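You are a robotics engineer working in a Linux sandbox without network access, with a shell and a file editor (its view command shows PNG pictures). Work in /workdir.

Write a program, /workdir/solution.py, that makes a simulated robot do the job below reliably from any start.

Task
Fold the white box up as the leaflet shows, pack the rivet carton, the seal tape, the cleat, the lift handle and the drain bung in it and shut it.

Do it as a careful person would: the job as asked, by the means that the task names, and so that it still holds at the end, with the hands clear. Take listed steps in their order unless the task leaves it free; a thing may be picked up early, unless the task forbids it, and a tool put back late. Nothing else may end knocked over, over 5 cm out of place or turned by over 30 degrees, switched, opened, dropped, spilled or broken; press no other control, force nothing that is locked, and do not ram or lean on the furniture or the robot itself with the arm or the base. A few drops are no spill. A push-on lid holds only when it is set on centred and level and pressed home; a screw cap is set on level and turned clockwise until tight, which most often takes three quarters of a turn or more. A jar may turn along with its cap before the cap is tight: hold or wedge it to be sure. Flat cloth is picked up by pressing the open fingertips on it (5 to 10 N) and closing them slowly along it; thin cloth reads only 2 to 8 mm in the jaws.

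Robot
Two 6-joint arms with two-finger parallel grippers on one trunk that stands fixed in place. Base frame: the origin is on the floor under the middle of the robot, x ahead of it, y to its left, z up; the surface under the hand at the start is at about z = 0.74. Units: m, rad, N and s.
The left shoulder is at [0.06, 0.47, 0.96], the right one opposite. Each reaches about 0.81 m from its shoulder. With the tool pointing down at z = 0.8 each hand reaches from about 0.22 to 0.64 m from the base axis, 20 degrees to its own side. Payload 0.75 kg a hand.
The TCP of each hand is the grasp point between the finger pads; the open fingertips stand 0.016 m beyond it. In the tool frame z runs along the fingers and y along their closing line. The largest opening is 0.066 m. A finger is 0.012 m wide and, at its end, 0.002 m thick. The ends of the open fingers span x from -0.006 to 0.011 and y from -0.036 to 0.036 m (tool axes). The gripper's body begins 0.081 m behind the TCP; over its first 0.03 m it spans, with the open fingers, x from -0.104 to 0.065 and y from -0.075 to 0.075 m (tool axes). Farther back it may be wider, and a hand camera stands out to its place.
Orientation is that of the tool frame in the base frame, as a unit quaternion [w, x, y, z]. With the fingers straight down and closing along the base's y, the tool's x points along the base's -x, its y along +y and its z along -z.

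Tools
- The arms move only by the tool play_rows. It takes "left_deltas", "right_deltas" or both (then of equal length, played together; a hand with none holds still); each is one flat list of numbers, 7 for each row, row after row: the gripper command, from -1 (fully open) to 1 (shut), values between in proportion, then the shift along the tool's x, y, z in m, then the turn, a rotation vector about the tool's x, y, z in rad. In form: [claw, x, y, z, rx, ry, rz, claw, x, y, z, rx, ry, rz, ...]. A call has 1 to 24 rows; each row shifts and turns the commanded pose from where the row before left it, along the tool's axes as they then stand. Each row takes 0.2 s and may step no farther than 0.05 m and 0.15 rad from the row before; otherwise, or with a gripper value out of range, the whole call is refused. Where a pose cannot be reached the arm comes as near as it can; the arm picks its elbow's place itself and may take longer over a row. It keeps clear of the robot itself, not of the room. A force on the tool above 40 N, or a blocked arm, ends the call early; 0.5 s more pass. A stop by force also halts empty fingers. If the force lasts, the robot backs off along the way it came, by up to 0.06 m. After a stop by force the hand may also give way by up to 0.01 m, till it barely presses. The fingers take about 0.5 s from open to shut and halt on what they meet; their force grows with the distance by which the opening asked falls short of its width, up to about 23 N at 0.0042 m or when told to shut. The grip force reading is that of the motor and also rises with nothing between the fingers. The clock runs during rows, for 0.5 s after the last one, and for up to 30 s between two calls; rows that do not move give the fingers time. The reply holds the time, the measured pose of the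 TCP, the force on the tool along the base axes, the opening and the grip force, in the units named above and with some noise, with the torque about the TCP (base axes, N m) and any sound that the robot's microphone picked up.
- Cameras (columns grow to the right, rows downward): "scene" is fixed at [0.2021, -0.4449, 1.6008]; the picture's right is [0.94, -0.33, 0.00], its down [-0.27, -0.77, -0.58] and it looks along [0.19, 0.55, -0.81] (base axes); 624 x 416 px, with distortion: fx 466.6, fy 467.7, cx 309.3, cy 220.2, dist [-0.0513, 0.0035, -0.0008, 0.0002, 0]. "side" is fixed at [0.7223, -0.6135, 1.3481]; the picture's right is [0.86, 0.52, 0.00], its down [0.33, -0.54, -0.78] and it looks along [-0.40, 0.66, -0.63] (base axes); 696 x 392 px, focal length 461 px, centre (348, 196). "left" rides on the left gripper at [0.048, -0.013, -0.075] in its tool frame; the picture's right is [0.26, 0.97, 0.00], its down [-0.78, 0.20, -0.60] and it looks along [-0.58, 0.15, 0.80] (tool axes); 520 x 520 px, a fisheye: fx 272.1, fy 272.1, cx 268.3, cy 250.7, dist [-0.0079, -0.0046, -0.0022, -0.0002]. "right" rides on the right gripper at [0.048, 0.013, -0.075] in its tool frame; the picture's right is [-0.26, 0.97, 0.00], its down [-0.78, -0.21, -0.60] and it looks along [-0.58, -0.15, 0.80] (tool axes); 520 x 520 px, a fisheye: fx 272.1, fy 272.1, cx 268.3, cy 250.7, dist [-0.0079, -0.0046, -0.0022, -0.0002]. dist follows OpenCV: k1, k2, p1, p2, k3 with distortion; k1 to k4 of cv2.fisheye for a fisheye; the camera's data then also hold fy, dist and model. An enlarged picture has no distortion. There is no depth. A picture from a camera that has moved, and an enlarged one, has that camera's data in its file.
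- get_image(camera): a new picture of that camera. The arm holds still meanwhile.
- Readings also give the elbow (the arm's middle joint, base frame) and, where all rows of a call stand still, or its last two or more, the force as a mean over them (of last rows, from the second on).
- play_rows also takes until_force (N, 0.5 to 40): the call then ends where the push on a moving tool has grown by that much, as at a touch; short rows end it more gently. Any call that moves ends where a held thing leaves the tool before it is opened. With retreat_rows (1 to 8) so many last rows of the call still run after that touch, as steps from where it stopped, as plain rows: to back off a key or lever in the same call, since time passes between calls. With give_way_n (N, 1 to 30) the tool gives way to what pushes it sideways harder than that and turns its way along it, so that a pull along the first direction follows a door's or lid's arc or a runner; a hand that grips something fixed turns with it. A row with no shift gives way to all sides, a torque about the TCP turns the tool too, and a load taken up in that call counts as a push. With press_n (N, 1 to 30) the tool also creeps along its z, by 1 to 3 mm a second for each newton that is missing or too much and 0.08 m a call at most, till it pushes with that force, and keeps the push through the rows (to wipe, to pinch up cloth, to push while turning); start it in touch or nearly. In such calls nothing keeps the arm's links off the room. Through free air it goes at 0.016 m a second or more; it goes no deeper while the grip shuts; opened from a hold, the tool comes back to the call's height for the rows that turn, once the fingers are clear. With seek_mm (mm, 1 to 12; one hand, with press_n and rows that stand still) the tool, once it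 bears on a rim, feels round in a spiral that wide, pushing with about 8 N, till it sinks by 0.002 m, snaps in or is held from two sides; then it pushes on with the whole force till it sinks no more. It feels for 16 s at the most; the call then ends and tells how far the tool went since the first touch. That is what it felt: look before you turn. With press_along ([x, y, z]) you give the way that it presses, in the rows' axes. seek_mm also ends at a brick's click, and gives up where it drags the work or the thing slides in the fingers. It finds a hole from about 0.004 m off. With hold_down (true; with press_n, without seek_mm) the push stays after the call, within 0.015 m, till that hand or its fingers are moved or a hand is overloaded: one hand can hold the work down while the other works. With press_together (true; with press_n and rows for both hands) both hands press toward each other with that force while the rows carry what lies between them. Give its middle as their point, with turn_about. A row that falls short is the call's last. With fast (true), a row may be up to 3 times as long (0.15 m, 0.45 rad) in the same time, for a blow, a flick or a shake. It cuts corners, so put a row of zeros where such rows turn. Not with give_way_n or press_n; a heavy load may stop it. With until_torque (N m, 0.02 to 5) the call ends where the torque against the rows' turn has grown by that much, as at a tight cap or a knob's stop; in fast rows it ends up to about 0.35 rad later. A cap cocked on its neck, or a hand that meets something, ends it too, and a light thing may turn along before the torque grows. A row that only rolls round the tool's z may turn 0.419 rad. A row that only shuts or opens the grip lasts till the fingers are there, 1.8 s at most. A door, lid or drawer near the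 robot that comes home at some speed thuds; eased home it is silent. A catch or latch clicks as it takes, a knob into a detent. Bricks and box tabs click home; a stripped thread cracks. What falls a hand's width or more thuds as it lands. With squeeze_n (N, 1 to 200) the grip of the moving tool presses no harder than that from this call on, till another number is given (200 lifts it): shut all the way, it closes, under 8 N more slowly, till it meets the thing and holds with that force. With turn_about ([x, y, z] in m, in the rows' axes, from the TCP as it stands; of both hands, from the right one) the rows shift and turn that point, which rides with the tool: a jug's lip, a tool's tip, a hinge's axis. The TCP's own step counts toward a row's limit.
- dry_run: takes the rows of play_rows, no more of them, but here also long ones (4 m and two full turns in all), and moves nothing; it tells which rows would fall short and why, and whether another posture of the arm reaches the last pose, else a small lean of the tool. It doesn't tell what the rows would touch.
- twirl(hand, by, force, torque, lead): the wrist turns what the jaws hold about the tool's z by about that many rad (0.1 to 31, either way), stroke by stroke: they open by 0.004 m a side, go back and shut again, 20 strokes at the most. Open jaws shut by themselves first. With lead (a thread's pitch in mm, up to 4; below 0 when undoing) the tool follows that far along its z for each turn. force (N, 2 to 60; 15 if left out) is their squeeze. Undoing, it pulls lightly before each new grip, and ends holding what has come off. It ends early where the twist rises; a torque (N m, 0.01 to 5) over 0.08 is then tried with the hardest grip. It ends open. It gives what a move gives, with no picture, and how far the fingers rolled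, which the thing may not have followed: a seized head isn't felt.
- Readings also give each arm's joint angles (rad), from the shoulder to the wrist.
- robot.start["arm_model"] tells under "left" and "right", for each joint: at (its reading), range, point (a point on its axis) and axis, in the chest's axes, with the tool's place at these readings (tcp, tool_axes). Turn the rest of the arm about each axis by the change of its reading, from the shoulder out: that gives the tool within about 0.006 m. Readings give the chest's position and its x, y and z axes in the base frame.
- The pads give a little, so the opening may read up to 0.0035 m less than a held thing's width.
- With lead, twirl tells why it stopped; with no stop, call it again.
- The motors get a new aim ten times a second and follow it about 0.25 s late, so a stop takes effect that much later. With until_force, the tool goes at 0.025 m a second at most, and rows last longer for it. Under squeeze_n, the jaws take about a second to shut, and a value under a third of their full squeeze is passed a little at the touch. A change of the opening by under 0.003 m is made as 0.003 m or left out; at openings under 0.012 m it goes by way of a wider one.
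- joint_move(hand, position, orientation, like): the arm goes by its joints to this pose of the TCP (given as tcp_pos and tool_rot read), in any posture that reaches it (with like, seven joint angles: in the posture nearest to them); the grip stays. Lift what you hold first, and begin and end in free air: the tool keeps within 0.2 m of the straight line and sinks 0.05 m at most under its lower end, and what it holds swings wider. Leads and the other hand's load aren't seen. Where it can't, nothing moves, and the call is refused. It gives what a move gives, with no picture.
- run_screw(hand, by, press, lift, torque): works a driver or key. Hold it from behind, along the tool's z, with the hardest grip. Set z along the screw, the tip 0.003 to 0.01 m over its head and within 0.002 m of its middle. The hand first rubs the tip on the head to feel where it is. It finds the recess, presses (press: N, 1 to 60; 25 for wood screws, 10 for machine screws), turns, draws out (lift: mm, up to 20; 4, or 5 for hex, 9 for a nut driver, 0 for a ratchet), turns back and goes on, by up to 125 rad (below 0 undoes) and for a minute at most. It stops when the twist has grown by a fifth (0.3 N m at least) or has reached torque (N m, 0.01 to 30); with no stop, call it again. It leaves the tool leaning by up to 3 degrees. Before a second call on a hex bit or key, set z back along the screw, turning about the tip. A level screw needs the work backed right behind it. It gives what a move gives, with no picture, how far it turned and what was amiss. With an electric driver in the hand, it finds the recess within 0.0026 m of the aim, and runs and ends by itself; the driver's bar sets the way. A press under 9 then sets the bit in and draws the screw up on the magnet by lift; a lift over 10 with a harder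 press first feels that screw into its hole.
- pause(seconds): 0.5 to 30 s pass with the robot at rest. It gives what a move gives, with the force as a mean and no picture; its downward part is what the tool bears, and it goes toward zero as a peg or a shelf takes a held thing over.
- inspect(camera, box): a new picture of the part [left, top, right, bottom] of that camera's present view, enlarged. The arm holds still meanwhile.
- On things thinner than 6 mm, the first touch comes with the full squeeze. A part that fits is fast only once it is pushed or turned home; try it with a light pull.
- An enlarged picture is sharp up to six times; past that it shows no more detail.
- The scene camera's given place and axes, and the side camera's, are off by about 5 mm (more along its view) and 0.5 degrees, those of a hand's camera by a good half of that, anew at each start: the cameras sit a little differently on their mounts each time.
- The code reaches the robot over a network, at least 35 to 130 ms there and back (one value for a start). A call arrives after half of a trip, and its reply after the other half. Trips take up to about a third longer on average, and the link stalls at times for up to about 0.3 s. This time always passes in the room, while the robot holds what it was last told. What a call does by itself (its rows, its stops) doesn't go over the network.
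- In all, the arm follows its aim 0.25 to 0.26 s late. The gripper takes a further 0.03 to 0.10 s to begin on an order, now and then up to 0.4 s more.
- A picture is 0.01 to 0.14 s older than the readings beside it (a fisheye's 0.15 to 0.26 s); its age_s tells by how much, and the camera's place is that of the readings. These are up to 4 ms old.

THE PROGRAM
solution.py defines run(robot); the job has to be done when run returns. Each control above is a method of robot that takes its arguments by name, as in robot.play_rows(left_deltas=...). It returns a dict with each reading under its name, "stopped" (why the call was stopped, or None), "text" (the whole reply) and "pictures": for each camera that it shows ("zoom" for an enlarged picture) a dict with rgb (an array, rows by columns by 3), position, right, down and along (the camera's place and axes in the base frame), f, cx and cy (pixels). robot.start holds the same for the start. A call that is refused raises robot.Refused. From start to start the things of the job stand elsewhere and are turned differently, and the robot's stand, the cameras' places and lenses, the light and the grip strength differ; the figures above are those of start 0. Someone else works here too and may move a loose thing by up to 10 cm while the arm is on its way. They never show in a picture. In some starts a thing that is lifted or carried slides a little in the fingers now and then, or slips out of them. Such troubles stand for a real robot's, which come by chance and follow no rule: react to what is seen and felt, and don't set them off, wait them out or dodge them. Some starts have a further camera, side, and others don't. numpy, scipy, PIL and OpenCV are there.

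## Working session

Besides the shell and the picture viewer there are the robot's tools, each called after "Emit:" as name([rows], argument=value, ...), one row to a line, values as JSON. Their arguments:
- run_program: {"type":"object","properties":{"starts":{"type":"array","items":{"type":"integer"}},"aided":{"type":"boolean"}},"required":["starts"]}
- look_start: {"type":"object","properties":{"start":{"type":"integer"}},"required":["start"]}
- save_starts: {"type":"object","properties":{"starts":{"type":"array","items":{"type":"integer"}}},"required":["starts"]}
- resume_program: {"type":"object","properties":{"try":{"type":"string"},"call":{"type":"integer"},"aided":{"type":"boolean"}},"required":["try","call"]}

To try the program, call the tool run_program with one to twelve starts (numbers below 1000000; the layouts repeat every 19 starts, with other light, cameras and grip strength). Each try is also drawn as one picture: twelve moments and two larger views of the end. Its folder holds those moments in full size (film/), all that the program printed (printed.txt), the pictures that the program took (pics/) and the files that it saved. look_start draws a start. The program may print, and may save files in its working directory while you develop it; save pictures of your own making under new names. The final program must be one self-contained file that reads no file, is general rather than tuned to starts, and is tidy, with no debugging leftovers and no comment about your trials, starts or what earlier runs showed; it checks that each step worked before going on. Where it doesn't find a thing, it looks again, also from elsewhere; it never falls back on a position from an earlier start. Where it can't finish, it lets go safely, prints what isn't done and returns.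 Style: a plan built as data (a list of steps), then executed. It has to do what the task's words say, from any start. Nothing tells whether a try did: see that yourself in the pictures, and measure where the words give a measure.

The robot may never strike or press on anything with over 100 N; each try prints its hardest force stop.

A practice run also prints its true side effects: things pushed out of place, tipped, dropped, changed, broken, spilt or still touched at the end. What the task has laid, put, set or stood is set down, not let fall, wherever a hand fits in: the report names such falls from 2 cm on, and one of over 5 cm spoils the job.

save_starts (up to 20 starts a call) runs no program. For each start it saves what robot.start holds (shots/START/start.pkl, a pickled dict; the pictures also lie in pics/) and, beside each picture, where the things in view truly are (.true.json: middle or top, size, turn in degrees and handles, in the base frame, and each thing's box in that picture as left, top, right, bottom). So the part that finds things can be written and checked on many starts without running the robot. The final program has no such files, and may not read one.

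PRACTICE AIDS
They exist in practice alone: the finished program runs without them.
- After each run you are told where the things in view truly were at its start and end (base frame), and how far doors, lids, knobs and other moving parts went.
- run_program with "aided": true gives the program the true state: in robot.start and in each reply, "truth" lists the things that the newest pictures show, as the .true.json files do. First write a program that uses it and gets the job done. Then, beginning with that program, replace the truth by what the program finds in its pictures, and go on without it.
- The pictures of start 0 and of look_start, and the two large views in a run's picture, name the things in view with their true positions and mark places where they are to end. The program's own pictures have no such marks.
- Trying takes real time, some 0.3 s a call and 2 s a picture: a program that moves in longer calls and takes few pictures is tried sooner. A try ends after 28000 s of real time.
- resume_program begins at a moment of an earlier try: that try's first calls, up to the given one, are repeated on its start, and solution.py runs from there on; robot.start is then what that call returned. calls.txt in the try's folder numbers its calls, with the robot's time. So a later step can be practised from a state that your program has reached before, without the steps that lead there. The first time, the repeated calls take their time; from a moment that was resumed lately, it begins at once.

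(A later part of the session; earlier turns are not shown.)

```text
truly, parts that move: white box left front ear turns from 90 (shut) to 0 (open) degrees: -0 at the start, -31 to 154 on the way, 89.6 at the end; white box front wall turns from 90 (shut) to 0 (open) degrees: -0 at the start, -3 to 90.9 on the way, 89.4 at the end; white box wall top turns from 90 (shut) to 0 (open) degrees: -0 at the start, -0.1 to 97.3 on the way, 90.5 at the end; white box left side turns from 90 (shut) to 0 (open) degrees: 0 at the start, 0 to 149.4 on the way, 89.7 at the end; white box inner wall turns from 90 (shut) to 0 (open) degrees: -0 at the start, -0 to 110 on the way, 88.7 at the end; white box left back ear turns from 90 (shut) to 0 (open) degrees: 0 at the start, -31.5 to 153.8 on the way, 89.4 at the end; white box back wall turns from 90 (shut) to 0 (open) degrees: -0 at the start, -1 to 90.5 on the way, 87.6 at the end; white box right front ear turns from 90 (shut) to 0 (open) degrees: -0 at the start, -24.4 to 153 on the way, 89.6 at the end
Done: find the blank and the things
Done: fold the far side up
Done: fold the near side up
Done: fold the near back ear in
Done: fold the far back ear in
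Done: fold the far front ear in
Done: fold the near front ear in
Done: raise the front wall
Done: roll the inner wall over
Done: press the tabs home
Done: lift the lid off the table
Done: fold the far wing
Done: crease the far wing
Done: fold the near wing
Done: crease the near wing
Done: fold the flap
Done: bring the tray near the things
Done: pack the rivet carton
Done: pack the seal tape (attempt 2)
Done: pack the cleat
Done: pack the lift handle
Done: pack the drain bung
Done: shut the lid
Done: take the hands away

start 317: the program ran to its end; ended at 939 s after 524 calls; force stops 0; side effects: none; picture: runs/105_start317/film.png
truly, at the start (base frame, m): white box middle [0.35, 0.149, 0.741], turned -11.0 degrees; rivet carton middle [0.335, -0.312, 0.75], turned -141.0 degrees; white box inside top [0.35, 0.15, 0.743], turned -11.0 degrees; seal tape middle [0.479, -0.23, 0.749], turned 99.0 degrees; cleat middle [0.541, -0.03, 0.749], turned -68.0 degrees; lift handle middle [0.427, -0.1, 0.75], turned 81.0 degrees; drain bung middle [0.326, -0.186, 0.75], turned -30.0 degrees; lamp rocker middle [0.32, -0.38, 0.759], turned -87.0 degrees; voltmeter middle [0.405, -0.395, 0.754], turned -86.0 degrees; white box front wall middle [0.331, 0.049, 0.741], turned to -0.0 degrees (shut 90.0, open 0.0); cube relay middle [0.48, -0.405, 0.758], turned -85.0 degrees; white box wall top middle [0.326, 0.022, 0.741], turned to -0.0 degrees (shut 90.0, open 0.0); lamp rocker middle [0.32, -0.436, 0.759], turned -94.0 degrees; white box inner wall middle [0.321, -0.005, 0.741], turned to -0.0 degrees (shut 90.0, open 0.0); white box left side middle [0.226, 0.172, 0.741], turned to 0.0 degrees (shut 90.0, open 0.0); power outlet barrel middle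 [0.405, -0.47, 0.76], turned -90.0 degrees
truly, at the end (base frame, m): white box middle [0.338, 0.07, 0.741], turned -2.0 degrees; rivet carton middle [0.369, 0.077, 0.753], turned 89.0 degrees; white box inside top [0.338, 0.072, 0.743], turned -2.0 degrees; seal tape middle [0.315, 0.049, 0.752], turned -54.0 degrees; cleat middle [0.275, 0.073, 0.752], turned -92.0 degrees; lift handle middle [0.406, 0.067, 0.753], turned 88.0 degrees; drain bung middle [0.317, 0.105, 0.753], turned 88.0 degrees; lamp rocker middle [0.32, -0.38, 0.759], turned -87.0 degrees; lamp rocker middle [0.32, -0.436, 0.759], turned -94.0 degrees; lamp rocker middle [0.32, -0.492, 0.759], turned -88.0 degrees; voltmeter middle [0.405, -0.395, 0.754], turned -86.0 degrees; power outlet barrel middle [0.405, -0.47, 0.76], turned -90.0 degrees; horn rocker middle [0.32, -0.548, 0.759], turned -92.0 degrees; main switch grip middle [0.405, -0.538, 0.756], turned -96.0 degrees; cube relay middle [0.48, -0.405, 0.758], turned -85.0 degrees; cube relay middle [0.48, -0.471, 0.758], turned -93.0 degrees
truly, parts that move: white box front wall turns from 90 (shut) to 0 (open) degrees: -0 at the start, -1.6 to 90.5 on the way, 89.4 at the end; white box wall top turns from 90 (shut) to 0 (open) degrees: -0 at the start, -0.1 to 97.4 on the way, 90 at the end; white box inner wall turns from 90 (shut) to 0 (open) degrees: -0 at the start, -0 to 110.8 on the way, 89.2 at the end; white box left side turns from 90 (shut) to 0 (open) degrees: 0 at the start, 0 to 146.6 on the way, 89.2 at the end; white box left lid wing turns from 90 (shut) to 0 (open) degrees: 0 at the start, 0 to 165.7 on the way, 94.4 at the end; white box back wall turns from 90 (shut) to 0 (open) degrees: -0 at the start,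 -1 to 90.5 on the way, 87.6 at the end; white box lid turns from 90 (shut) to 0 (open) degrees: 0 at the start, -7.7 to 94.7 on the way, 94.7 at the end; white box left back ear turns from 90 (shut) to 0 (open) degrees: 0 at the start, -23.6 to 154.6 on the way, 86 at the end
Done: find the blank and the things
Done: fold the far side up
Done: fold the near side up
Done: fold the near back ear in
Done: fold the far back ear in
Done: fold the far front ear in
Done: fold the near front ear in
Done: raise the front wall
Done: roll the inner wall over
Done: press the tabs home
Done: lift the lid off the table
Done: fold the far wing
Done: crease the far wing
Done: fold the near wing
Done: crease the near wing
Done: fold the flap
Done: bring the tray near the things
Done: pack the rivet carton
Done: pack the seal tape
Done: pack the cleat
Done: pack the lift handle
Done: pack the drain bung
Done: shut the lid
Done: take the hands away

start 318: the program ran to its end; ended at 1073 s after 598 calls; force stops 0; side effects: none; picture: runs/105_start318/film.png
truly, at the start (base frame, m): white box middle [0.423, 0.274, 0.741], turned -19.0 degrees; rivet carton middle [0.64, 0.089, 0.75], turned 65.0 degrees; white box inside top [0.423, 0.276, 0.743], turned -19.0 degrees; seal tape middle [0.5, 0.009, 0.749], turned 42.0 degrees; cleat middle [0.401, -0.061, 0.749], turned -170.0 degrees; lift handle middle [0.431, -0.177, 0.75], turned 175.0 degrees; drain bung middle [0.538, -0.121, 0.75], turned -26.0 degrees; white box front wall middle [0.391, 0.178, 0.741], turned to -0.0 degrees (shut 90.0, open 0.0); white box wall top middle [0.382, 0.152, 0.741], turned to -0.0 degrees (shut 90.0, open 0.0); lamp rocker middle [0.42, -0.23, 0.759], turned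 -87.0 degrees; white box left front ear middle [0.271, 0.217, 0.741], turned to -0.0 degrees (shut 90.0, open 0.0); white box inner wall middle [0.373, 0.126, 0.741], turned to -0.0 degrees (shut 90.0, open 0.0); white box left side middle [0.303, 0.315, 0.741], turned to 0.0 degrees (shut 90.0, open 0.0); lamp rocker middle [0.42, -0.286, 0.759], turned -94.0 degrees; white box right front ear middle [0.51, 0.137, 0.741], turned to -0.0 degrees (shut 90.0, open 0.0); white box back wall middle [0.455, 0.37, 0.741], turned to -0.0 degrees (shut 90.0, open 0.0)
truly, at the end (base frame, m): white box middle [0.329, 0.118, 0.741], turned -12.0 degrees; rivet carton middle [0.356, 0.116, 0.753], turned 80.0 degrees; white box inside top [0.329, 0.12, 0.743], turned -12.0 degrees; seal tape middle [0.3, 0.096, 0.752], turned -168.0 degrees; cleat middle [0.265, 0.13, 0.752], turned 78.0 degrees; lift handle middle [0.393, 0.107, 0.753], turned 79.0 degrees; drain bung middle [0.314, 0.155, 0.753], turned 78.0 degrees; horn rocker middle [0.42, -0.398, 0.759], turned -92.0 degrees; lamp rocker middle [0.42, -0.342, 0.759], turned -88.0 degrees; lamp rocker middle [0.42, -0.286, 0.759], turned -94.0 degrees; lamp rocker middle [0.42, -0.23, 0.759], turned -87.0 degrees; white box left back ear middle [0.272, 0.205, 0.766], turned to 89.4 degrees (shut 90.0, open 0.0); main switch grip middle [0.505, -0.388, 0.756], turned -96.0 degrees; power outlet barrel middle [0.505, -0.32, 0.76], turned -90.0 degrees; white box back wall middle [0.345, 0.194, 0.766], turned to 87.5 degrees (shut 90.0, open 0.0); white box left lid wing middle [0.235, 0.143, 0.769], turned to 88.9 degrees (shut 90.0, open 0.0)
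truly, parts that move: white box front wall turns from 90 (shut) to 0 (open) degrees: -0 at the start, -3.2 to 90.7 on the way, 89.4 at the end; white box wall top turns from 90 (shut) to 0 (open) degrees: -0 at the start, -0 to 97.5 on the way, 88.7 at the end; white box left front ear turns from 90 (shut) to 0 (open) degrees: -0 at the start, -33.6 to 154 on the way, 89.6 at the end; white box inner wall turns from 90 (shut) to 0 (open) degrees: -0 at the start, -0 to 109.9 on the way, 90.5 at the end; white box left side turns from 90 (shut) to 0 (open) degrees: 0 at the start, 0 to 150.1 on the way, 89.7 at the end; white box right front ear turns from 90 (shut) to 0 (open) degrees: -0 at the start, -21.3 to 153 on the way, 89.6 at the end; white box back wall turns from 90 (shut) to 0 (open) degrees: -0 at the start, -1.1 to 90.5 on the way, 87.5 at the end; white box left back ear turns from 90 (shut) to 0 (open) degrees: 0 at the start, -34 to 154.4 on the way, 89.4 at the end
Done: find the blank and the things
Done: fold the far side up
Done: fold the near side up
Done: fold the near back ear in
Done: fold the far back ear in
Done: fold the far front ear in
Done: fold the near front ear in
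Done: raise the front wall
Done: roll the inner wall over
Done: press the tabs home
Done: lift the lid off the table
Done: fold the far wing
Done: crease the far wing
Done: fold the near wing
Done: crease the near wing
Done: fold the flap
Done: bring the tray near the things
Done: pack the rivet carton
Done: pack the seal tape
Done: pack the cleat
Done: pack the lift handle
Done: pack the drain bung
Done: shut the lid
Done: take the hands away

start 319: the program ran to its end; ended at 1398 s after 724 calls; force stops 0; side effects: hp relay1 tipped; hp relay1 was pushed out of place; kit handle was dropped, not set down; lift handle was let fall 5 cm into its place; picture: runs/105_start319/film.png
truly, at the start (base frame, m): white box middle [0.329, 0.251, 0.741], turned 28.0 degrees; rivet carton middle [0.441, -0.058, 0.75], turned -123.0 degrees; white box inside top [0.328, 0.252, 0.743], turned 28.0 degrees; seal tape middle [0.401, -0.154, 0.749], turned -178.0 degrees; cleat middle [0.583, -0.077, 0.749], turned 124.0 degrees; lift handle middle [0.279, -0.141, 0.75], turned -32.0 degrees; drain bung middle [0.281, -0.037, 0.75], turned 15.0 degrees; lamp rocker middle [0.32, -0.28, 0.759], turned -87.0 degrees; white box front wall middle [0.376, 0.161, 0.741], turned to -0.0 degrees (shut 90.0, open 0.0); white box wall top middle [0.389, 0.136, 0.741], turned to -0.0 degrees (shut 90.0, open 0.0); white box back wall middle [0.281, 0.34, 0.741], turned to -0.0 degrees (shut 90.0, open 0.0); white box right side middle [0.44, 0.309, 0.741], turned to 0.0 degrees (shut 90.0, open 0.0); white box left side middle [0.217, 0.192, 0.741], turned to 0.0 degrees (shut 90.0, open 0.0); voltmeter middle [0.405, -0.295, 0.754], turned -86.0 degrees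; white box inner wall middle [0.401, 0.112, 0.741], turned to -0.0 degrees (shut 90.0, open 0.0); white box right front ear middle [0.488, 0.219, 0.741], turned to -0.0 degrees (shut 90.0, open 0.0)
truly, at the end (base frame, m): white box middle [0.32, 0.14, 0.741], turned -23.0 degrees; rivet carton middle [0.348, 0.125, 0.753], turned -110.0 degrees; white box inside top [0.321, 0.142, 0.743], turned -23.0 degrees; seal tape middle [0.29, 0.123, 0.752], turned -115.0 degrees; cleat middle [0.259, 0.162, 0.752], turned 68.0 degrees; lift handle middle [0.325, -0.142, 0.747], turned -25.0 degrees; drain bung middle [0.281, -0.037, 0.75], turned 15.0 degrees; white box lid flap middle [0.407, 0.347, 0.878], turned to 65.2 degrees (shut 90.0, open 0.0); white box left lid wing middle [0.296, 0.328, 0.832], turned to 94.6 degrees (shut 90.0, open 0.0); lamp rocker middle [0.32, -0.392, 0.759], turned -88.0 degrees; horn rocker middle [0.32, -0.448, 0.759], turned -92.0 degrees; lamp rocker middle [0.32, -0.336, 0.759], turned -94.0 degrees; white box lid middle [0.387, 0.299, 0.815], turned to 0.7 degrees (shut 90.0, open 0.0); lamp rocker middle [0.32, -0.28, 0.759], turned -87.0 degrees; power outlet barrel middle [0.405, -0.37, 0.76], turned -90.0 degrees; main switch grip middle [0.405, -0.438, 0.756], turned -96.0 degrees
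truly, parts that move: white box front wall turns from 90 (shut) to 0 (open) degrees: -0 at the start, -2.4 to 90.7 on the way, 89.4 at the end; white box wall top turns from 90 (shut) to 0 (open) degrees: -0 at the start, -0.1 to 97.4 on the way, 89.3 at the end; white box back wall turns from 90 (shut) to 0 (open) degrees: -0 at the start, -1 to 38.2 on the way, 37.1 at the end; white box right side turns from 90 (shut) to 0 (open) degrees: 0 at the start, 0 to 151.7 on the way, 89.8 at the end; white box left side turns from 90 (shut) to 0 (open) degrees: 0 at the start, 0 to 148.5 on the way, 89.4 at the end; white box inner wall turns from 90 (shut) to 0 (open) degrees: -0 at the start, -0 to 110.1 on the way, 89.8 at the end; white box right front ear turns from 90 (shut) to 0 (open) degrees: -0 at the start, -39.6 to 154 on the way, 89.6 at the end; white box lid turns from 90 (shut) to 0 (open) degrees: -0 at the start, -3.4 to 13.1 on the way, 0.7 at the end
Done: find the blank and the things
Done: fold the far side up
Done: fold the near side up
Done: fold the near back ear in
Done: fold the far back ear in
Done: fold the far front ear in
Done: fold the near front ear in
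Done: raise the front wall
Done: roll the inner wall over
Done: press the tabs home
Done: lift the lid off the table
Done: fold the far wing
Done: crease the far wing
Done: fold the near wing
Done: crease the near wing
Done: fold the flap
Done: bring the tray near the things
Done: pack the rivet carton
Done: pack the seal tape
Done: pack the cleat
Could not pack the lift handle: the lift handle was not found.
Not done: pack the lift handle; pack the drain bung; shut the lid; take the hands away

start 320: the program ran to its end; ended at 1043 s after 560 calls; force stops 0; side effects: none; picture: runs/105_start320/film.png
truly, at the start (base frame, m): white box middle [0.38, 0.1, 0.741], turned -15.0 degrees; rivet carton middle [0.636, -0.178, 0.75], turned 83.0 degrees; white box inside top [0.38, 0.101, 0.743], turned -15.0 degrees; seal tape middle [0.312, -0.163, 0.749], turned -89.0 degrees; cleat middle [0.502, -0.126, 0.749], turned 120.0 degrees; lift handle middle [0.607, -0.09, 0.75], turned 157.0 degrees; drain bung middle [0.421, -0.116, 0.75], turned 7.0 degrees; white box left side middle [0.258, 0.132, 0.741], turned to 0.0 degrees (shut 90.0, open 0.0); lamp rocker middle [0.37, -0.33, 0.759], turned -87.0 degrees; white box front wall middle [0.354, 0.002, 0.741], turned to -0.0 degrees (shut 90.0, open 0.0); white box back wall middle [0.406, 0.198, 0.741], turned to -0.0 degrees (shut 90.0, open 0.0); white box left back ear middle [0.284, 0.229, 0.741], turned to 0.0 degrees (shut 90.0, open 0.0); white box inner wall middle [0.34, -0.051, 0.741], turned to -0.0 degrees (shut 90.0, open 0.0); white box left front ear middle [0.232, 0.033, 0.741], turned to -0.0 degrees (shut 90.0, open 0.0); white box wall top middle [0.347, -0.025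, 0.741], turned to -0.0 degrees (shut 90.0, open 0.0); voltmeter middle [0.455, -0.345, 0.754], turned -86.0 degrees
truly, at the end (base frame, m): white box middle [0.34, 0.071, 0.741], turned -10.0 degrees; rivet carton middle [0.37, 0.069, 0.753], turned 81.0 degrees; white box inside top [0.341, 0.073, 0.743], turned -10.0 degrees; seal tape middle [0.315, 0.056, 0.752], turned 134.0 degrees; cleat middle [0.276, 0.079, 0.752], turned 80.0 degrees; lift handle middle [0.408, 0.06, 0.753], turned -100.0 degrees; drain bung middle [0.325, 0.106, 0.759], turned 81.0 degrees; lamp rocker middle [0.37, -0.386, 0.759], turned -94.0 degrees; lamp rocker middle [0.37, -0.442, 0.759], turned -88.0 degrees; lamp rocker middle [0.37, -0.33, 0.759], turned -87.0 degrees; horn rocker middle [0.37, -0.498, 0.759], turned -92.0 degrees; power outlet barrel middle [0.455, -0.42, 0.76], turned -90.0 degrees; voltmeter middle [0.455, -0.345, 0.754], turned -86.0 degrees; main switch grip middle [0.455, -0.488, 0.756], turned -96.0 degrees; cube relay middle [0.53, -0.421, 0.758], turned -93.0 degrees; cube relay middle [0.53, -0.355, 0.758], turned -85.0 degrees
truly, parts that move: white box left side turns from 90 (shut) to 0 (open) degrees: 0 at the start, 0 to 146.9 on the way, 89.7 at the end; white box front wall turns from 90 (shut) to 0 (open) degrees: -0 at the start, -2.6 to 90.8 on the way, 89.4 at the end; white box back wall turns from 90 (shut) to 0 (open) degrees: -0 at the start, -1.1 to 90.5 on the way, 87.5 at the end; white box left back ear turns from 90 (shut) to 0 (open) degrees: 0 at the start, -24.3 to 154.5 on the way, 89.4 at the end; white box inner wall turns from 90 (shut) to 0 (open) degrees: -0 at the start, -0 to 110.4 on the way, 91.4 at the end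; white box left front ear turns from 90 (shut) to 0 (open) degrees: -0 at the start, -24 to 153.8 on the way, 89.6 at the end; white box wall top turns from 90 (shut) to 0 (open) degrees: -0 at the start, -0.1 to 97.4 on the way, 87.8 at the end; white box left lid wing turns from 90 (shut) to 0 (open) degrees: 0 at the start, 0 to 165.4 on the way, 94 at the end
Done: find the blank and the things
Done: fold the far side up
Done: fold the near side up
Done: fold the near back ear in
Done: fold the far back ear in
Done: fold the far front ear in
Done: fold the near front ear in
Done: raise the front wall
Done: roll the inner wall over
Done: press the tabs home
Done: lift the lid off the table
Done: fold the far wing
Done: crease the far wing
Done: fold the near wing
Done: crease the near wing
Done: fold the flap
Done: bring the tray near the things
Done: pack the rivet carton
Done: pack the seal tape
Done: pack the cleat
Done: pack the lift handle
Done: pack the drain bung
Done: shut the lid
Done: take the hands away

start 321: the program ran to its end; ended at 896 s after 482 calls; force stops 0; side effects: none; picture: runs/105_start321/film.png
truly, at the start (base frame, m): white box middle [0.331, 0.182, 0.741], turned 34.0 degrees; rivet carton middle [0.511, -0.04, 0.75], turned 90.0 degrees; white box inside top [0.33, 0.183, 0.743], turned 34.0 degrees; seal tape middle [0.504, -0.235, 0.749], turned 27.0 degrees; cleat middle [0.569, -0.124, 0.749], turned 178.0 degrees; lift handle middle [0.417, -0.061, 0.75], turned 60.0 degrees; drain bung middle [0.411, -0.204, 0.75], turned -23.0 degrees; white box front wall middle [0.387, 0.098, 0.741], turned to -0.0 degrees (shut 90.0, open 0.0); white box wall top middle [0.403, 0.075, 0.741], turned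 to -0.0 degrees (shut 90.0, open 0.0); white box left front ear middle [0.283, 0.027, 0.741], turned to -0.0 degrees (shut 90.0, open 0.0); white box inner wall middle [0.418, 0.052, 0.741], turned to -0.0 degrees (shut 90.0, open 0.0); white box left side middle [0.226, 0.112, 0.741], turned to 0.0 degrees (shut 90.0, open 0.0); lamp rocker middle [0.32, -0.33, 0.759], turned -87.0 degrees; white box right front ear middle [0.493, 0.167, 0.741], turned to -0.0 degrees (shut 90.0, open 0.0); white box back wall middle [0.274, 0.266, 0.741], turned to -0.0 degrees (shut 90.0, open 0.0); white box right side middle [0.436, 0.252, 0.741], turned to 0.0 degrees (shut 90.0, open 0.0)
truly, at the end (base frame, m): white box middle [0.36, 0.099, 0.741], turned -12.0 degrees; rivet carton middle [0.388, 0.089, 0.753], turned 79.0 degrees; white box inside top [0.36, 0.101, 0.743], turned -12.0 degrees; seal tape middle [0.331, 0.079, 0.752], turned 57.0 degrees; cleat middle [0.296, 0.109, 0.752], turned -101.0 degrees; lift handle middle [0.427, 0.081, 0.753], turned 78.0 degrees; drain bung middle [0.346, 0.13, 0.753], turned 78.0 degrees; lamp rocker middle [0.32, -0.386, 0.759], turned -94.0 degrees; lamp rocker middle [0.32, -0.442, 0.759], turned -88.0 degrees; lamp rocker middle [0.32, -0.33, 0.759], turned -87.0 degrees; horn rocker middle [0.32, -0.498, 0.759], turned -92.0 degrees; power outlet barrel middle [0.405, -0.42, 0.76], turned -90.0 degrees; voltmeter middle [0.405, -0.345, 0.754], turned -86.0 degrees; main switch grip middle [0.405, -0.488, 0.756], turned -96.0 degrees; cube relay middle [0.48, -0.421, 0.758], turned -93.0 degrees; cube relay middle [0.48, -0.355, 0.758], turned -85.0 degrees
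truly, parts that move: white box front wall turns from 90 (shut) to 0 (open) degrees: -0 at the start, -2.8 to 90.5 on the way, 89.4 at the end; white box wall top turns from 90 (shut) to 0 (open) degrees: -0 at the start, -0.1 to 97.4 on the way, 89.7 at the end; white box left front ear turns from 90 (shut) to 0 (open) degrees: -0 at the start, -35.3 to 153.5 on the way, 89.6 at the end; white box inner wall turns from 90 (shut) to 0 (open) degrees: -0 at the start, -0 to 110.8 on the way, 89.4 at the end; white box left side turns from 90 (shut) to 0 (open) degrees: 0 at the start, 0 to 150.6 on the way, 89.7 at the end; white box right front ear turns from 90 (shut) to 0 (open) degrees: -0 at the start, -44.5 to 153.9 on the way, 89.6 at the end; white box back wall turns from 90 (shut) to 0 (open) degrees: -0 at the start, -1 to 90.5 on the way, 87.4 at the end; white box right side turns from 90 (shut) to 0 (open) degrees: 0 at the start, 0 to 153.2 on the way, 89.7 at the end
Done: find the blank and the things
Done: fold the far side up
Done: fold the near side up
Done: fold the near back ear in
Done: fold the far back ear in
Done: fold the far front ear in
Done: fold the near front ear in
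Done: raise the front wall
Done: roll the inner wall over
Done: press the tabs home
Done: lift the lid off the table
Done: fold the far wing
Done: crease the far wing
Done: fold the near wing
Done: crease the near wing
Done: fold the flap
Done: bring the tray near the things
Done: pack the rivet carton
Done: pack the seal tape
Done: pack the cleat
Done: pack the lift handle
Done: pack the drain bung
Done: shut the lid
Done: take the hands away

start 322: the program ran to its end; ended at 1115 s after 618 calls; force stops 0; side effects: none; picture: runs/105_start322/film.png
truly, at the start (base frame, m): white box middle [0.362, 0.187, 0.741], turned 16.0 degrees; rivet carton middle [0.283, -0.16, 0.75], turned -20.0 degrees; white box inside top [0.362, 0.188, 0.743], turned 16.0 degrees; seal tape middle [0.555, -0.169, 0.749], turned 166.0 degrees; cleat middle [0.403, -0.036, 0.749], turned -156.0 degrees; lift handle middle [0.431, -0.117, 0.75], turned -31.0 degrees; drain bung middle [0.292, -0.063, 0.75], turned 0.0 degrees; lamp rocker middle [0.37, -0.33, 0.759], turned -87.0 degrees; white box left front ear middle [0.27, 0.053, 0.741], turned to -0.0 degrees (shut 90.0, open 0.0); white box left side middle [0.241, 0.151, 0.741], turned to 0.0 degrees (shut 90.0, open 0.0); lamp rocker middle [0.37, -0.386, 0.759], turned -94.0 degrees; voltmeter middle [0.455, -0.345, 0.754], turned -86.0 degrees; white box front wall middle [0.391, 0.09, 0.741], turned to -0.0 degrees (shut 90.0, open 0.0); white box wall top middle [0.399, 0.063, 0.741], turned to -0.0 degrees (shut 90.0, open 0.0); white box inner wall middle [0.407, 0.037, 0.741], turned to -0.0 degrees (shut 90.0, open 0.0); white box left back ear middle [0.213, 0.248, 0.741], turned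 to 0.0 degrees (shut 90.0, open 0.0)
truly, at the end (base frame, m): white box middle [0.343, 0.128, 0.741], turned 4.0 degrees; rivet carton middle [0.371, 0.132, 0.753], turned -83.0 degrees; white box inside top [0.343, 0.13, 0.743], turned 4.0 degrees; seal tape middle [0.325, 0.107, 0.752], turned -160.0 degrees; cleat middle [0.28, 0.123, 0.752], turned -84.0 degrees; lift handle middle [0.404, 0.129, 0.75], turned -88.0 degrees; drain bung middle [0.322, 0.159, 0.753], turned 94.0 degrees; lamp rocker middle [0.37, -0.386, 0.759], turned -94.0 degrees; lamp rocker middle [0.37, -0.442, 0.759], turned -88.0 degrees; lamp rocker middle [0.37, -0.33, 0.759], turned -87.0 degrees; horn rocker middle [0.37, -0.498, 0.759], turned -92.0 degrees; power outlet barrel middle [0.455, -0.42, 0.76], turned -90.0 degrees; voltmeter middle [0.455, -0.345, 0.754], turned -86.0 degrees; main switch grip middle [0.455, -0.488, 0.756], turned -96.0 degrees; white box left back ear middle [0.264, 0.196, 0.766], turned to 89.4 degrees (shut 90.0, open 0.0); white box back wall middle [0.338, 0.205, 0.766], turned to 87.8 degrees (shut 90.0, open 0.0)
truly, parts that move: white box left front ear turns from 90 (shut) to 0 (open) degrees: -0 at the start, -29.7 to 154.3 on the way, 89.6 at the end; white box left side turns from 90 (shut) to 0 (open) degrees: 0 at the start, 0 to 149.1 on the way, 89.7 at the end; white box front wall turns from 90 (shut) to 0 (open) degrees: -0 at the start, -2.3 to 90.6 on the way, 89.4 at the end; white box wall top turns from 90 (shut) to 0 (open) degrees: -0 at the start, -0.1 to 97.3 on the way, 89.1 at the end; white box inner wall turns from 90 (shut) to 0 (open) degrees: -0 at the start, -0 to 109.8 on the way, 90.1 at the end; white box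 left back ear turns from 90 (shut) to 0 (open) degrees: 0 at the start, -30 to 154 on the way, 89.4 at the end; white box lid flap turns from 90 (shut) to 0 (open) degrees: 0 at the start, -11.6 to 114.8 on the way, 84.9 at the end; white box lid turns from 90 (shut) to 0 (open) degrees: 0 at the start, -0.9 to 94.8 on the way, 94.8 at the end
Done: find the blank and the things
Done: fold the far side up (attempt 2)
Done: fold the near side up
Done: fold the near back ear in
Done: fold the far back ear in
Done: fold the far front ear in
Done: fold the near front ear in
Done: raise the front wall
Done: roll the inner wall over
Done: press the tabs home
Done: lift the lid off the table
Done: fold the far wing
Done: crease the far wing
Done: fold the near wing
Done: crease the near wing
Done: fold the flap
Done: bring the tray near the things
Done: pack the rivet carton
Done: pack the seal tape
Done: pack the cleat
Done: pack the lift handle
Done: pack the drain bung
Done: shut the lid
Done: take the hands away

start 324: the program ran to its end; ended at 895 s after 495 calls; force stops 0; side effects: none; picture: runs/105_start324/film.png
truly, at the start (base frame, m): white box middle [0.31, 0.175, 0.741], turned -1.0 degrees; rivet carton middle [0.394, -0.08, 0.75], turned -134.0 degrees; white box inside top [0.31, 0.177, 0.743], turned -1.0 degrees; seal tape middle [0.524, -0.23, 0.749], turned -107.0 degrees; cleat middle [0.368, -0.257, 0.749], turned 150.0 degrees; lift handle middle [0.513, -0.061, 0.75], turned 115.0 degrees; drain bung middle [0.295, -0.109, 0.75], turned 32.0 degrees; lamp rocker middle [0.37, -0.33, 0.759], turned -87.0 degrees; voltmeter middle [0.455, -0.345, 0.754], turned -86.0 degrees; lamp rocker middle [0.37, -0.386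, 0.759], turned -94.0 degrees; white box front wall middle [0.308, 0.074, 0.741], turned to -0.0 degrees (shut 90.0, open 0.0); white box wall top middle [0.307, 0.046, 0.741], turned to -0.0 degrees (shut 90.0, open 0.0); white box right side middle [0.436, 0.173, 0.741], turned to 0.0 degrees (shut 90.0, open 0.0); white box inner wall middle [0.307, 0.019, 0.741], turned to -0.0 degrees (shut 90.0, open 0.0); white box right front ear middle [0.434, 0.071, 0.741], turned to -0.0 degrees (shut 90.0, open 0.0); cube relay middle [0.53, -0.355, 0.758], turned -85.0 degrees
truly, at the end (base frame, m): white box middle [0.317, 0.059, 0.741], turned 10.0 degrees; rivet carton middle [0.349, 0.061, 0.753], turned -80.0 degrees; white box inside top [0.316, 0.061, 0.743], turned 10.0 degrees; seal tape middle [0.303, 0.036, 0.752], turned 136.0 degrees; lift handle middle [0.385, 0.073, 0.753], turned 100.0 degrees; drain bung middle [0.297, 0.088, 0.753], turned 101.0 degrees; lamp rocker middle [0.37, -0.386, 0.759], turned -94.0 degrees; lamp rocker middle [0.37, -0.442, 0.759], turned -88.0 degrees; lamp rocker middle [0.37, -0.33, 0.759], turned -87.0 degrees; horn rocker middle [0.37, -0.498, 0.759], turned -92.0 degrees; power outlet barrel middle [0.455, -0.42, 0.76], turned -90.0 degrees; voltmeter middle [0.455, -0.345, 0.754], turned -86.0 degrees; main switch grip middle [0.455, -0.488, 0.756], turned -96.0 degrees; cube relay middle [0.53, -0.421, 0.758], turned -93.0 degrees; cube relay middle [0.53, -0.355, 0.758], turned -85.0 degrees; white box back wall middle [0.303, 0.136, 0.766], turned to 87.5 degrees (shut 90.0, open 0.0)
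truly, parts that move: white box front wall turns from 90 (shut) to 0 (open) degrees: -0 at the start, -1.7 to 90.9 on the way, 89.4 at the end; white box wall top turns from 90 (shut) to 0 (open) degrees: -0 at the start, -0.1 to 97.4 on the way, 90.7 at the end; white box right side turns from 90 (shut) to 0 (open) degrees: 0 at the start, 0 to 146.7 on the way, 89.7 at the end; white box inner wall turns from 90 (shut) to 0 (open) degrees: -0 at the start, -0 to 110.8 on the way, 88.5 at the end; white box right front ear turns from 90 (shut) to 0 (open) degrees: -0 at the start, -23.7 to 152 on the way, 89.6 at the end; white box lid flap turns from 90 (shut) to 0 (open) degrees: 0 at the start, -12.6 to 117.7 on the way, 86.4 at the end; white box lid turns from 90 (shut) to 0 (open) degrees: 0 at the start, -7 to 93.3 on the way, 93.3 at the end; white box left lid wing turns from 90 (shut) to 0 (open) degrees: 0 at the start, 0 to 163.7 on the way, 92.1 at the end
Done: find the blank and the things
Done: fold the far side up
Done: fold the near side up
Done: fold the near back ear in
Done: fold the far back ear in
Done: fold the far front ear in
Done: fold the near front ear in
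Done: raise the front wall
Done: roll the inner wall over
Done: press the tabs home
Done: lift the lid off the table
Done: fold the far wing
Done: crease the far wing
Done: fold the near wing
Done: crease the near wing
Done: fold the flap
Done: bring the tray near the things
Done: pack the rivet carton
Done: pack the seal tape
Done: pack the cleat
Done: pack the lift handle
Done: pack the drain bung
Done: shut the lid
Done: take the hands away
```

View /workdir/runs/105_start319/film.png

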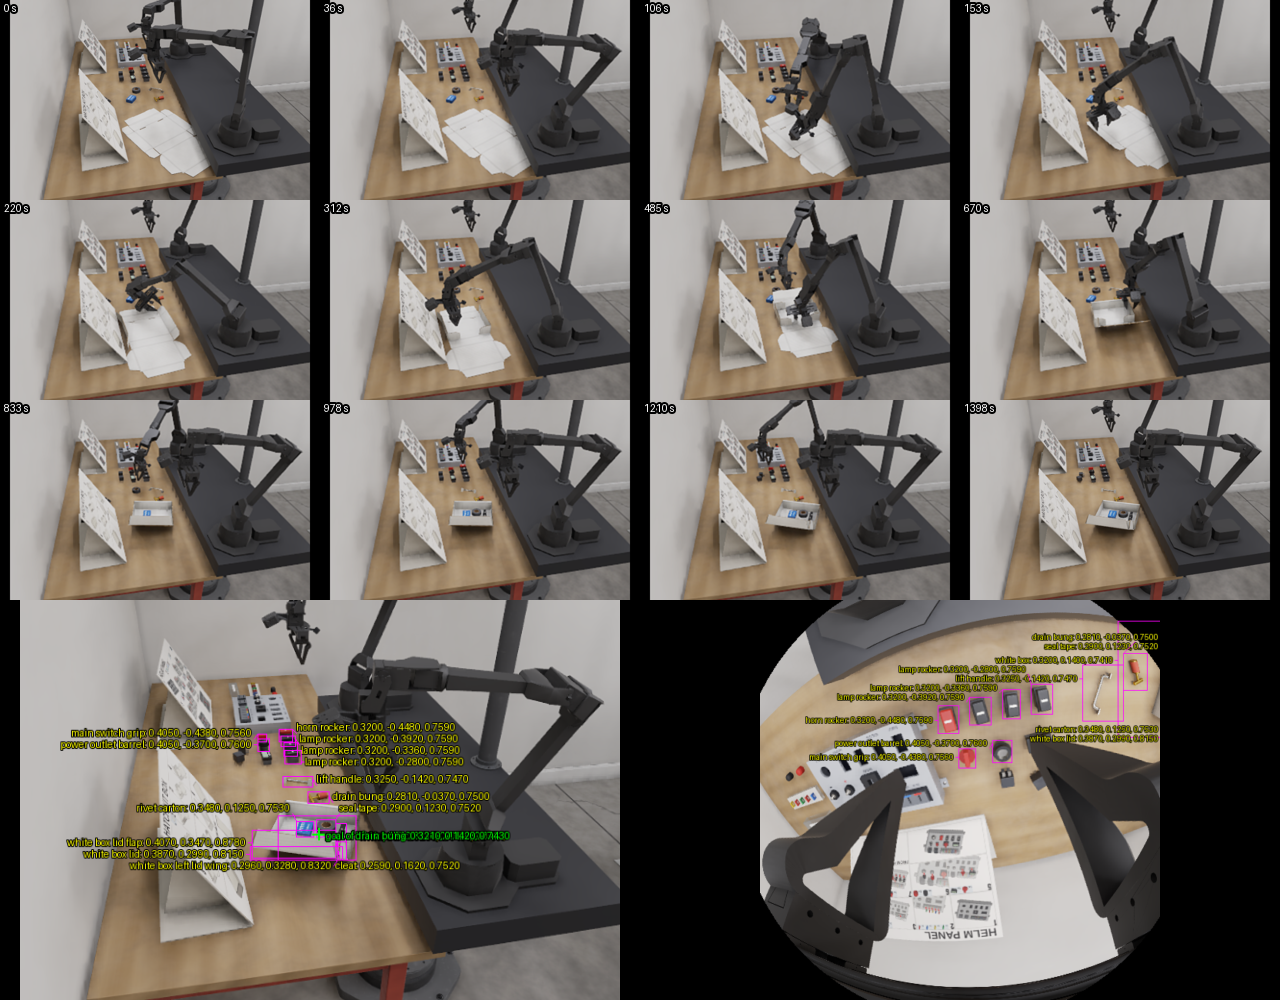

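```bash
cd /workdir && ls runs/105_start319 runs/105_start319/pics | head -150 | tr '\n' ' '; tail -130 runs/105_start319/calls.txt | cut -c1-110
```

```text
runs/105_start319: calls.txt film film.png pics printed.txt solution.py  runs/105_start319/pics: 000_left.json 000_left.png 000_right.json 000_right.png 000_scene.json 000_scene.png 000_side.json 000_side.png 002_scene.json 002_scene.png 003_side.json 003_side.png 005_left.json 005_left.png 008_left.json 008_left.png 011_left.json 011_left.png 013_left.json 013_left.png 016_left.json 016_left.png 020_left.json 020_left.png 022_left.json 022_left.png 026_right.json 026_right.png 029_right.json 029_right.png 031_right.json 031_right.png 034_right.json 034_right.png 038_right.json 038_right.png 041_right.json 041_right.png 045_right.json 045_right.png 048_right.json 048_right.png 050_right.json 050_right.png 065_zoom.json 065_zoom.png 066_right.json 066_right.png 067_left.json 067_left.png 068_zoom.json 068_zoom.png 072_zoom.json 072_zoom.png 073_left.json 073_left.png 074_zoom.json 074_zoom.png 091_zoom.json 091_zoom.png 092_left.json 092_left.png 093_zoom.json 093_zoom.png 111_zoom.json 111_zoom.png 112_left.json 112_left.png 113_zoom.json 113_zoom.png 124_zoom.json 124_zoom.png 125_left.json 125_left.png 126_zoom.json 126_zoom.png 130_zoom.json 130_zoom.png 131_left.json 131_left.png 132_zoom.json 132_zoom.png 147_zoom.json 147_zoom.png 148_left.json 148_left.png 149_zoom.json 149_zoom.png 163_zoom.json 163_zoom.png 164_left.json 164_left.png 165_zoom.json 165_zoom.png 180_zoom.json 180_zoom.png 181_left.json 181_left.png 182_zoom.json 182_zoom.png 191_zoom.json 191_zoom.png 192_left.json 192_left.png 193_zoom.json 193_zoom.png 202_zoom.json 202_zoom.png 203_left.json 203_left.png 204_zoom.json 204_zoom.png 219_zoom.json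 219_zoom.png 220_left.json 220_left.png 221_zoom.json 221_zoom.png 229_zoom.json 229_zoom.png 230_left.json 230_left.png 231_zoom.json 231_zoom.png 248_zoom.json 248_zoom.png 249_left.json 249_left.png 250_zoom.json 250_zoom.png 268_zoom.json 268_zoom.png 269_left.json 269_left.png 270_zoom.json 270_zoom.png 276_zoom.json 276_zoom.png 277_left.json 277_left.png 278_zoom.json 595 1113.9 s get_image
596 1118.3 s play_rows
597 1118.4 s get_image
598 1121.7 s play_rows
599 1127.2 s play_rows
600 1128.5 s play_rows
601 1138.2 s play_rows
602 1139.5 s play_rows
603 1142.8 s play_rows
604 1142.9 s get_image
605 1144.7 s play_rows
606 1145.5 s play_rows
607 1146.7 s play_rows
608 1149.2 s play_rows
609 1151.7 s play_rows
610 1154.5 s play_rows
611 1154.7 s get_image
612 1161.7 s play_rows
613 1161.8 s get_image
614 1164.1 s play_rows
615 1164.9 s play_rows
616 1165.7 s play_rows
617 1167.0 s play_rows
618 1169.4 s play_rows
619 1172.7 s play_rows
620 1175.2 s play_rows
621 1175.3 s get_image
622 1179.0 s play_rows
623 1179.1 s get_image
624 1179.3 s inspect
625 1179.4 s get_image
626 1179.6 s get_image
627 1179.7 s inspect
628 1187.9 s play_rows
629 1192.0 s play_rows
630 1192.1 s get_image
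631 1197.1 s play_rows
632 1197.3 s get_image
633 1202.2 s play_rows
634 1210.2 s play_rows
635 1210.3 s get_image
636 1212.5 s play_rows
637 1212.6 s get_image
638 1215.6 s play_rows
639 1219.3 s play_rows
640 1219.4 s get_image
641 1223.3 s play_rows
642 1227.5 s play_rows
643 1227.7 s get_image
644 1232.0 s play_rows
645 1232.1 s get_image
646 1234.6 s play_rows
647 1234.7 s get_image
648 1239.1 s play_rows
649 1243.2 s play_rows
650 1243.3 s get_image
651 1245.9 s play_rows
652 1249.8 s play_rows
653 1252.2 s play_rows
654 1252.4 s get_image
655 1256.1 s play_rows
656 1256.2 s get_image
657 1256.4 s inspect
658 1256.5 s get_image
659 1256.7 s get_image
660 1256.8 s inspect
661 1260.9 s play_rows
662 1264.8 s play_rows
663 1268.5 s play_rows
664 1268.6 s get_image
665 1272.5 s play_rows
666 1276.7 s play_rows
667 1276.9 s get_image
668 1281.2 s play_rows
669 1281.3 s get_image
670 1283.8 s play_rows
671 1283.9 s get_image
672 1288.2 s play_rows
673 1292.3 s play_rows
674 1292.5 s get_image
675 1295.0 s play_rows
676 1298.9 s play_rows
677 1301.4 s play_rows
678 1301.5 s get_image
679 1305.2 s play_rows
680 1305.3 s get_image
681 1305.5 s inspect
682 1305.7 s get_image
683 1305.8 s get_image
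684 1306.0 s inspect
685 1310.1 s play_rows
686 1314.0 s play_rows
687 1317.6 s play_rows
688 1317.8 s get_image
689 1321.7 s play_rows
690 1325.9 s play_rows
691 1326.0 s get_image
692 1330.3 s play_rows
693 1330.5 s get_image
694 1333.0 s play_rows
695 1333.1 s get_image
696 1337.5 s play_rows
697 1341.6 s play_rows
698 1341.8 s get_image
699 1344.3 s play_rows
700 1348.2 s play_rows
701 1350.7 s play_rows
702 1350.8 s get_image
703 1354.5 s play_rows
704 1354.7 s get_image
705 1354.8 s inspect
706 1355.0 s get_image
707 1355.1 s get_image
708 1355.3 s inspect
709 1359.3 s play_rows
710 1363.2 s play_rows
711 1366.9 s play_rows
712 1367.0 s get_image
713 1370.9 s play_rows
714 1375.2 s play_rows
715 1375.3 s get_image
716 1379.6 s play_rows
717 1379.7 s get_image
718 1382.2 s play_rows
719 1382.3 s get_image
720 1386.8 s play_rows
721 1390.8 s play_rows
722 1391.0 s get_image
723 1393.6 s play_rows
724 1397.5 s play_rows
```

```bash
cd /workdir && cat dev/things.py
```

```text
# ---------------------------------------------------------------- the things to pack and how they are seen
SEEN = 0.3


def ramp(x, zero, one):
    return np.clip((x - zero) / (one - zero), 0, 1).astype(np.float32)


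def colours(view):
    """How much (0 to 1) each pixel is of each colour, judged against the table's wood."""
    r, g, b = np.log(cv2.GaussianBlur(view.rgb.astype(np.float32), (0, 0), 0.9) + 4).transpose(2, 0, 1)
    brown = (r - g > -0.08) & (r - g < 0.6) & (g - b > 0.12) & (g - b < 0.9) & (g > 3.8)
    if brown.sum() < 500:
        brown = g > 0
    brown &= r - b > np.percentile((r - b)[brown], 85) - 0.25
    red, blue, light = (c - np.median(c[brown]) for c in (r - g, b - g, g))
    cool, weight = blue - red, (brown & (np.abs(blue - red) < 0.2)).astype(np.float32)
    cool -= cv2.GaussianBlur(cool * weight, (0, 0), 16) / (cv2.GaussianBlur(weight, (0, 0), 16) + 0.05)
    return {"wood": ramp(np.abs(cool), 0.2, 0.1) * ramp(np.abs(red), 0.2, 0.12) * ramp(light, -1.1, -0.9),
            "blue": cv2.morphologyEx(ramp(cool, 0.75, 1.0) * ramp(light, -1.4, -1.0), cv2.MORPH_CLOSE, np.ones((13, 13))),
            "brass": cv2.morphologyEx(ramp(blue, -0.15, -0.45) * ramp(red, 0.45, 0.3), cv2.MORPH_CLOSE, np.ones((7, 7))),
            "red": ramp(red, 0.25, 0.5), "cool": ramp(cool, 0.2, 0.45), "core": ramp(cool, 0.3, 0.15) * ramp(red, 0.45, 0.3),
            "steel": ramp(cool, 0.04, 0.2) * ramp(cool, 0.9, 0.7) * ramp(light, -0.8, -0.45),
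            "grey": ramp(cool, 0.06, 0.22) * ramp(cool, 1.1, 0.9) * ramp(light, 0.1, -0.1),
            "dark": ramp(light - 0.8 * np.minimum(cool, 0.5), -0.45, -0.75) * ramp(cool, 1.1, 0.9) * ramp(cool, 0, 0.15)}


def clear_of_hand(view):
    """The pixels of a hand camera's picture that neither the open fingers nor the lens's rim cover."""
    mask, mount = np.zeros(view.rgb.shape[:2], np.uint8), view.mount
    cv2.circle(mask, view.c.astype(int), int(0.95 * view.f[0]), 1, -1)
    mask[int(view.c[1] + 0.7 * view.f[1]):] = 0
    for s in (-1, 1):
        corners = view.lens(((FINGER + [0, OPEN / 2, 0]) * [1, s, 1] - mount[:3, 3]) @ mount[:3, :3])
        cv2.fillConvexPoly(mask, cv2.convexHull(corners.astype(np.int32)), 0)
    return cv2.erode(mask, np.ones((9, 9))).astype(np.float32)


class Overhead:
    """Pictures from the hands, merged as if taken from straight above."""

    def __init__(self, views):
        self.views = [(v, colours(v), clear_of_hand(v)) for v in views]

    def share(self, colour, grid, unseen=0.0):
        """How much of that colour lies at each point; near and steep views count most."""
        seen, total = 0.02 * unseen, 0.02
        for view, shades, clear in self.views:
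            ray, px = view.t[:3, 3] - grid, view.project(grid)
            weight = (sample(clear, px) * ray[..., 2] ** 4 / (ray ** 2).sum(-1) ** 3).astype(np.float32)
            seen, total = seen + weight * sample(shades[colour], px), total + weight
        return seen / total


class Thing:
    """A thing to pack. In mm: its size; its parts (colour, height, then x, length and width, or for a round thing
    radius, thickness and side); its grip (x, height, width); its place in the box. Then how hard (N) it may be held."""

    def __init__(self, name, size, parts, grip, slot, squeeze):
        self.name, self.parts, self.squeeze, self.t, self.fell = name, parts, squeeze, None, False
        self.size, self.grip, self.slot = (np.array(a) / 1000 for a in (size, grip, slot))

    @property
    def round(self):
        return self.size[0] == self.size[1]

    @property
    def sure(self):
        """How well it must be seen from close by: much else on the table is grey, and what fell may lie on its side."""
        return SEEN if self.parts[0][0] in ("blue", "red") else 0.42 if self.fell else 0.5

    def width(self, turn):
        return self.size[0] if turn % 180 == 90 else self.grip[2]

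    def grips(self):
        """The ways (turn, lean, skew) to take it, the plainest first. A long thing swings into line in skew jaws."""
        long = self.size[0] > 0.06
        turns = range(0, 360, 15 if self.round else 180 if long else 90)
        ways = itertools.product(turns, range(-56, 57, 8), (-50, -25, 0, 25, 50) if long else [0])
        return sorted(ways, key=lambda way: abs(way[1]) + 2 * abs(way[2]) + 2000 * self.width(way[0]))

    def align(self, t):
        """Of the turns in which it looks the same, take the one nearest to t; tells whether it lies about there."""
        turns = np.radians(np.arange(0, 360, 1 if self.round else 360 if self.grip[0] else 180))
        self.t = max((self.t @ pose((0, 0, 0), rz(a)) for a in turns), key=lambda option: option[:3, 0] @ t[:3, 0])
        return np.linalg.norm(difference(self.t, t) * [1, 1, 1, 0, 0, 0.08]) < 0.01

    def masks(self, yaw, cell):
        """Weights on each of its parts, and on a band round them all."""
        x, y, _ = (table_grid((0, 0), round(0.064 / cell) * cell, cell, 0) @ rz(yaw) * 1000).transpose(2, 0, 1)
        if self.round:
            outs = [np.maximum(np.abs(np.hypot(x, y) - radius) - thick / 2, radius / 2 - x * way[0] - y * way[1])
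                    for _, _, radius, thick, way in self.parts]
        else:
            outs = [np.maximum(np.abs(x - at) - length / 2, np.abs(y) - width / 2) for _, _, at, length, width in self.parts]
        out = np.min(outs, 0)
        return [m / m.sum() for m in [ramp(o, 1, -1) for o in outs] + [ramp(out, 2, 6) * ramp(out, 14, 9)]]

    def seek(self, overhead, centre, half, cell, yaws):
        """How well (0 to 1) the thing is seen at its likeliest place near centre, and that place."""
        k = round(0.064 / cell)
        grid = table_grid(centre, round(half / cell + k) * cell, cell, TABLE)
        keys = [part[:2] for part in self.parts]
        layers = {key: overhead.share(key[0], grid + UP * key[1] / 1000) for key in set(keys)}
        table = np.maximum(*(overhead.share("wood", grid + UP * height) for height in (0.002, 0.018)))
        best = (-1, None)
        for yaw in yaws:
            *on, beside = (np.maximum(cv2.matchTemplate(layer, mask, cv2.TM_CCORR), 0)
                           for layer, mask in zip([*map(layers.get, keys), table], self.masks(yaw, cell)))
            _, score, _, (i, j) = cv2.minMaxLoc(np.prod(on, 0) ** (1 / len(on)) * beside ** 1.5)
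            if score > best[0]:
                best = score, grid[j + k, i + k], yaw
        return best

    def find(self, overhead, centre, half):
        _, p, yaw = self.seek(overhead, centre, half, 0.002, np.radians(np.arange(0, 360, 6)))
        score, p, yaw = self.seek(overhead, p, 0.006, 0.001, yaw + np.radians(np.arange(-8, 9)))
        return score, pose(p, rz(yaw))


THINGS = [
    ("rivet carton", (56, 38, 20), [("blue", 11, 0, 60, 41), ("cool", 11, -15, 30, 41), ("cool", 11, 15, 30, 41),
                                    ("cool", 1, 0, 54, 37), ("cool", 20, 0, 54, 37)], (0, 12, 38), (29, 0), 7),
    ("seal tape", (50, 50, 19), [(*part, way) for part in (("grey", 14, 19, 12), ("core", 19, 0, 18))
                                 for way in ((1, 0), (0, 1), (-1, 0), (0, -1))], (0, 12, 50), (-24, -23), 12),
    ("cleat", (86, 18, 19), [("dark", 14, x, 28, 12) for x in (-29, 0, 29)], (0, 15, 12), (-63, 0), 20),
    ("lift handle", (94, 22, 22), [("steel", 18, -18, 36, 7), ("steel", 18, 18, 36, 7),
                                   ("steel", 2, -40, 13, 21), ("steel", 2, 40, 13, 21)], (0, 18, 8), (67, 0), 20),
    ("drain bung", (54, 38, 20), [("red", 10, -14, 24, 20), ("brass", 9, 23, 7, 36), ("brass", 9, 10, 20, 5)],
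     (-10, 10, 20), (-21, 32), 15),
]
```

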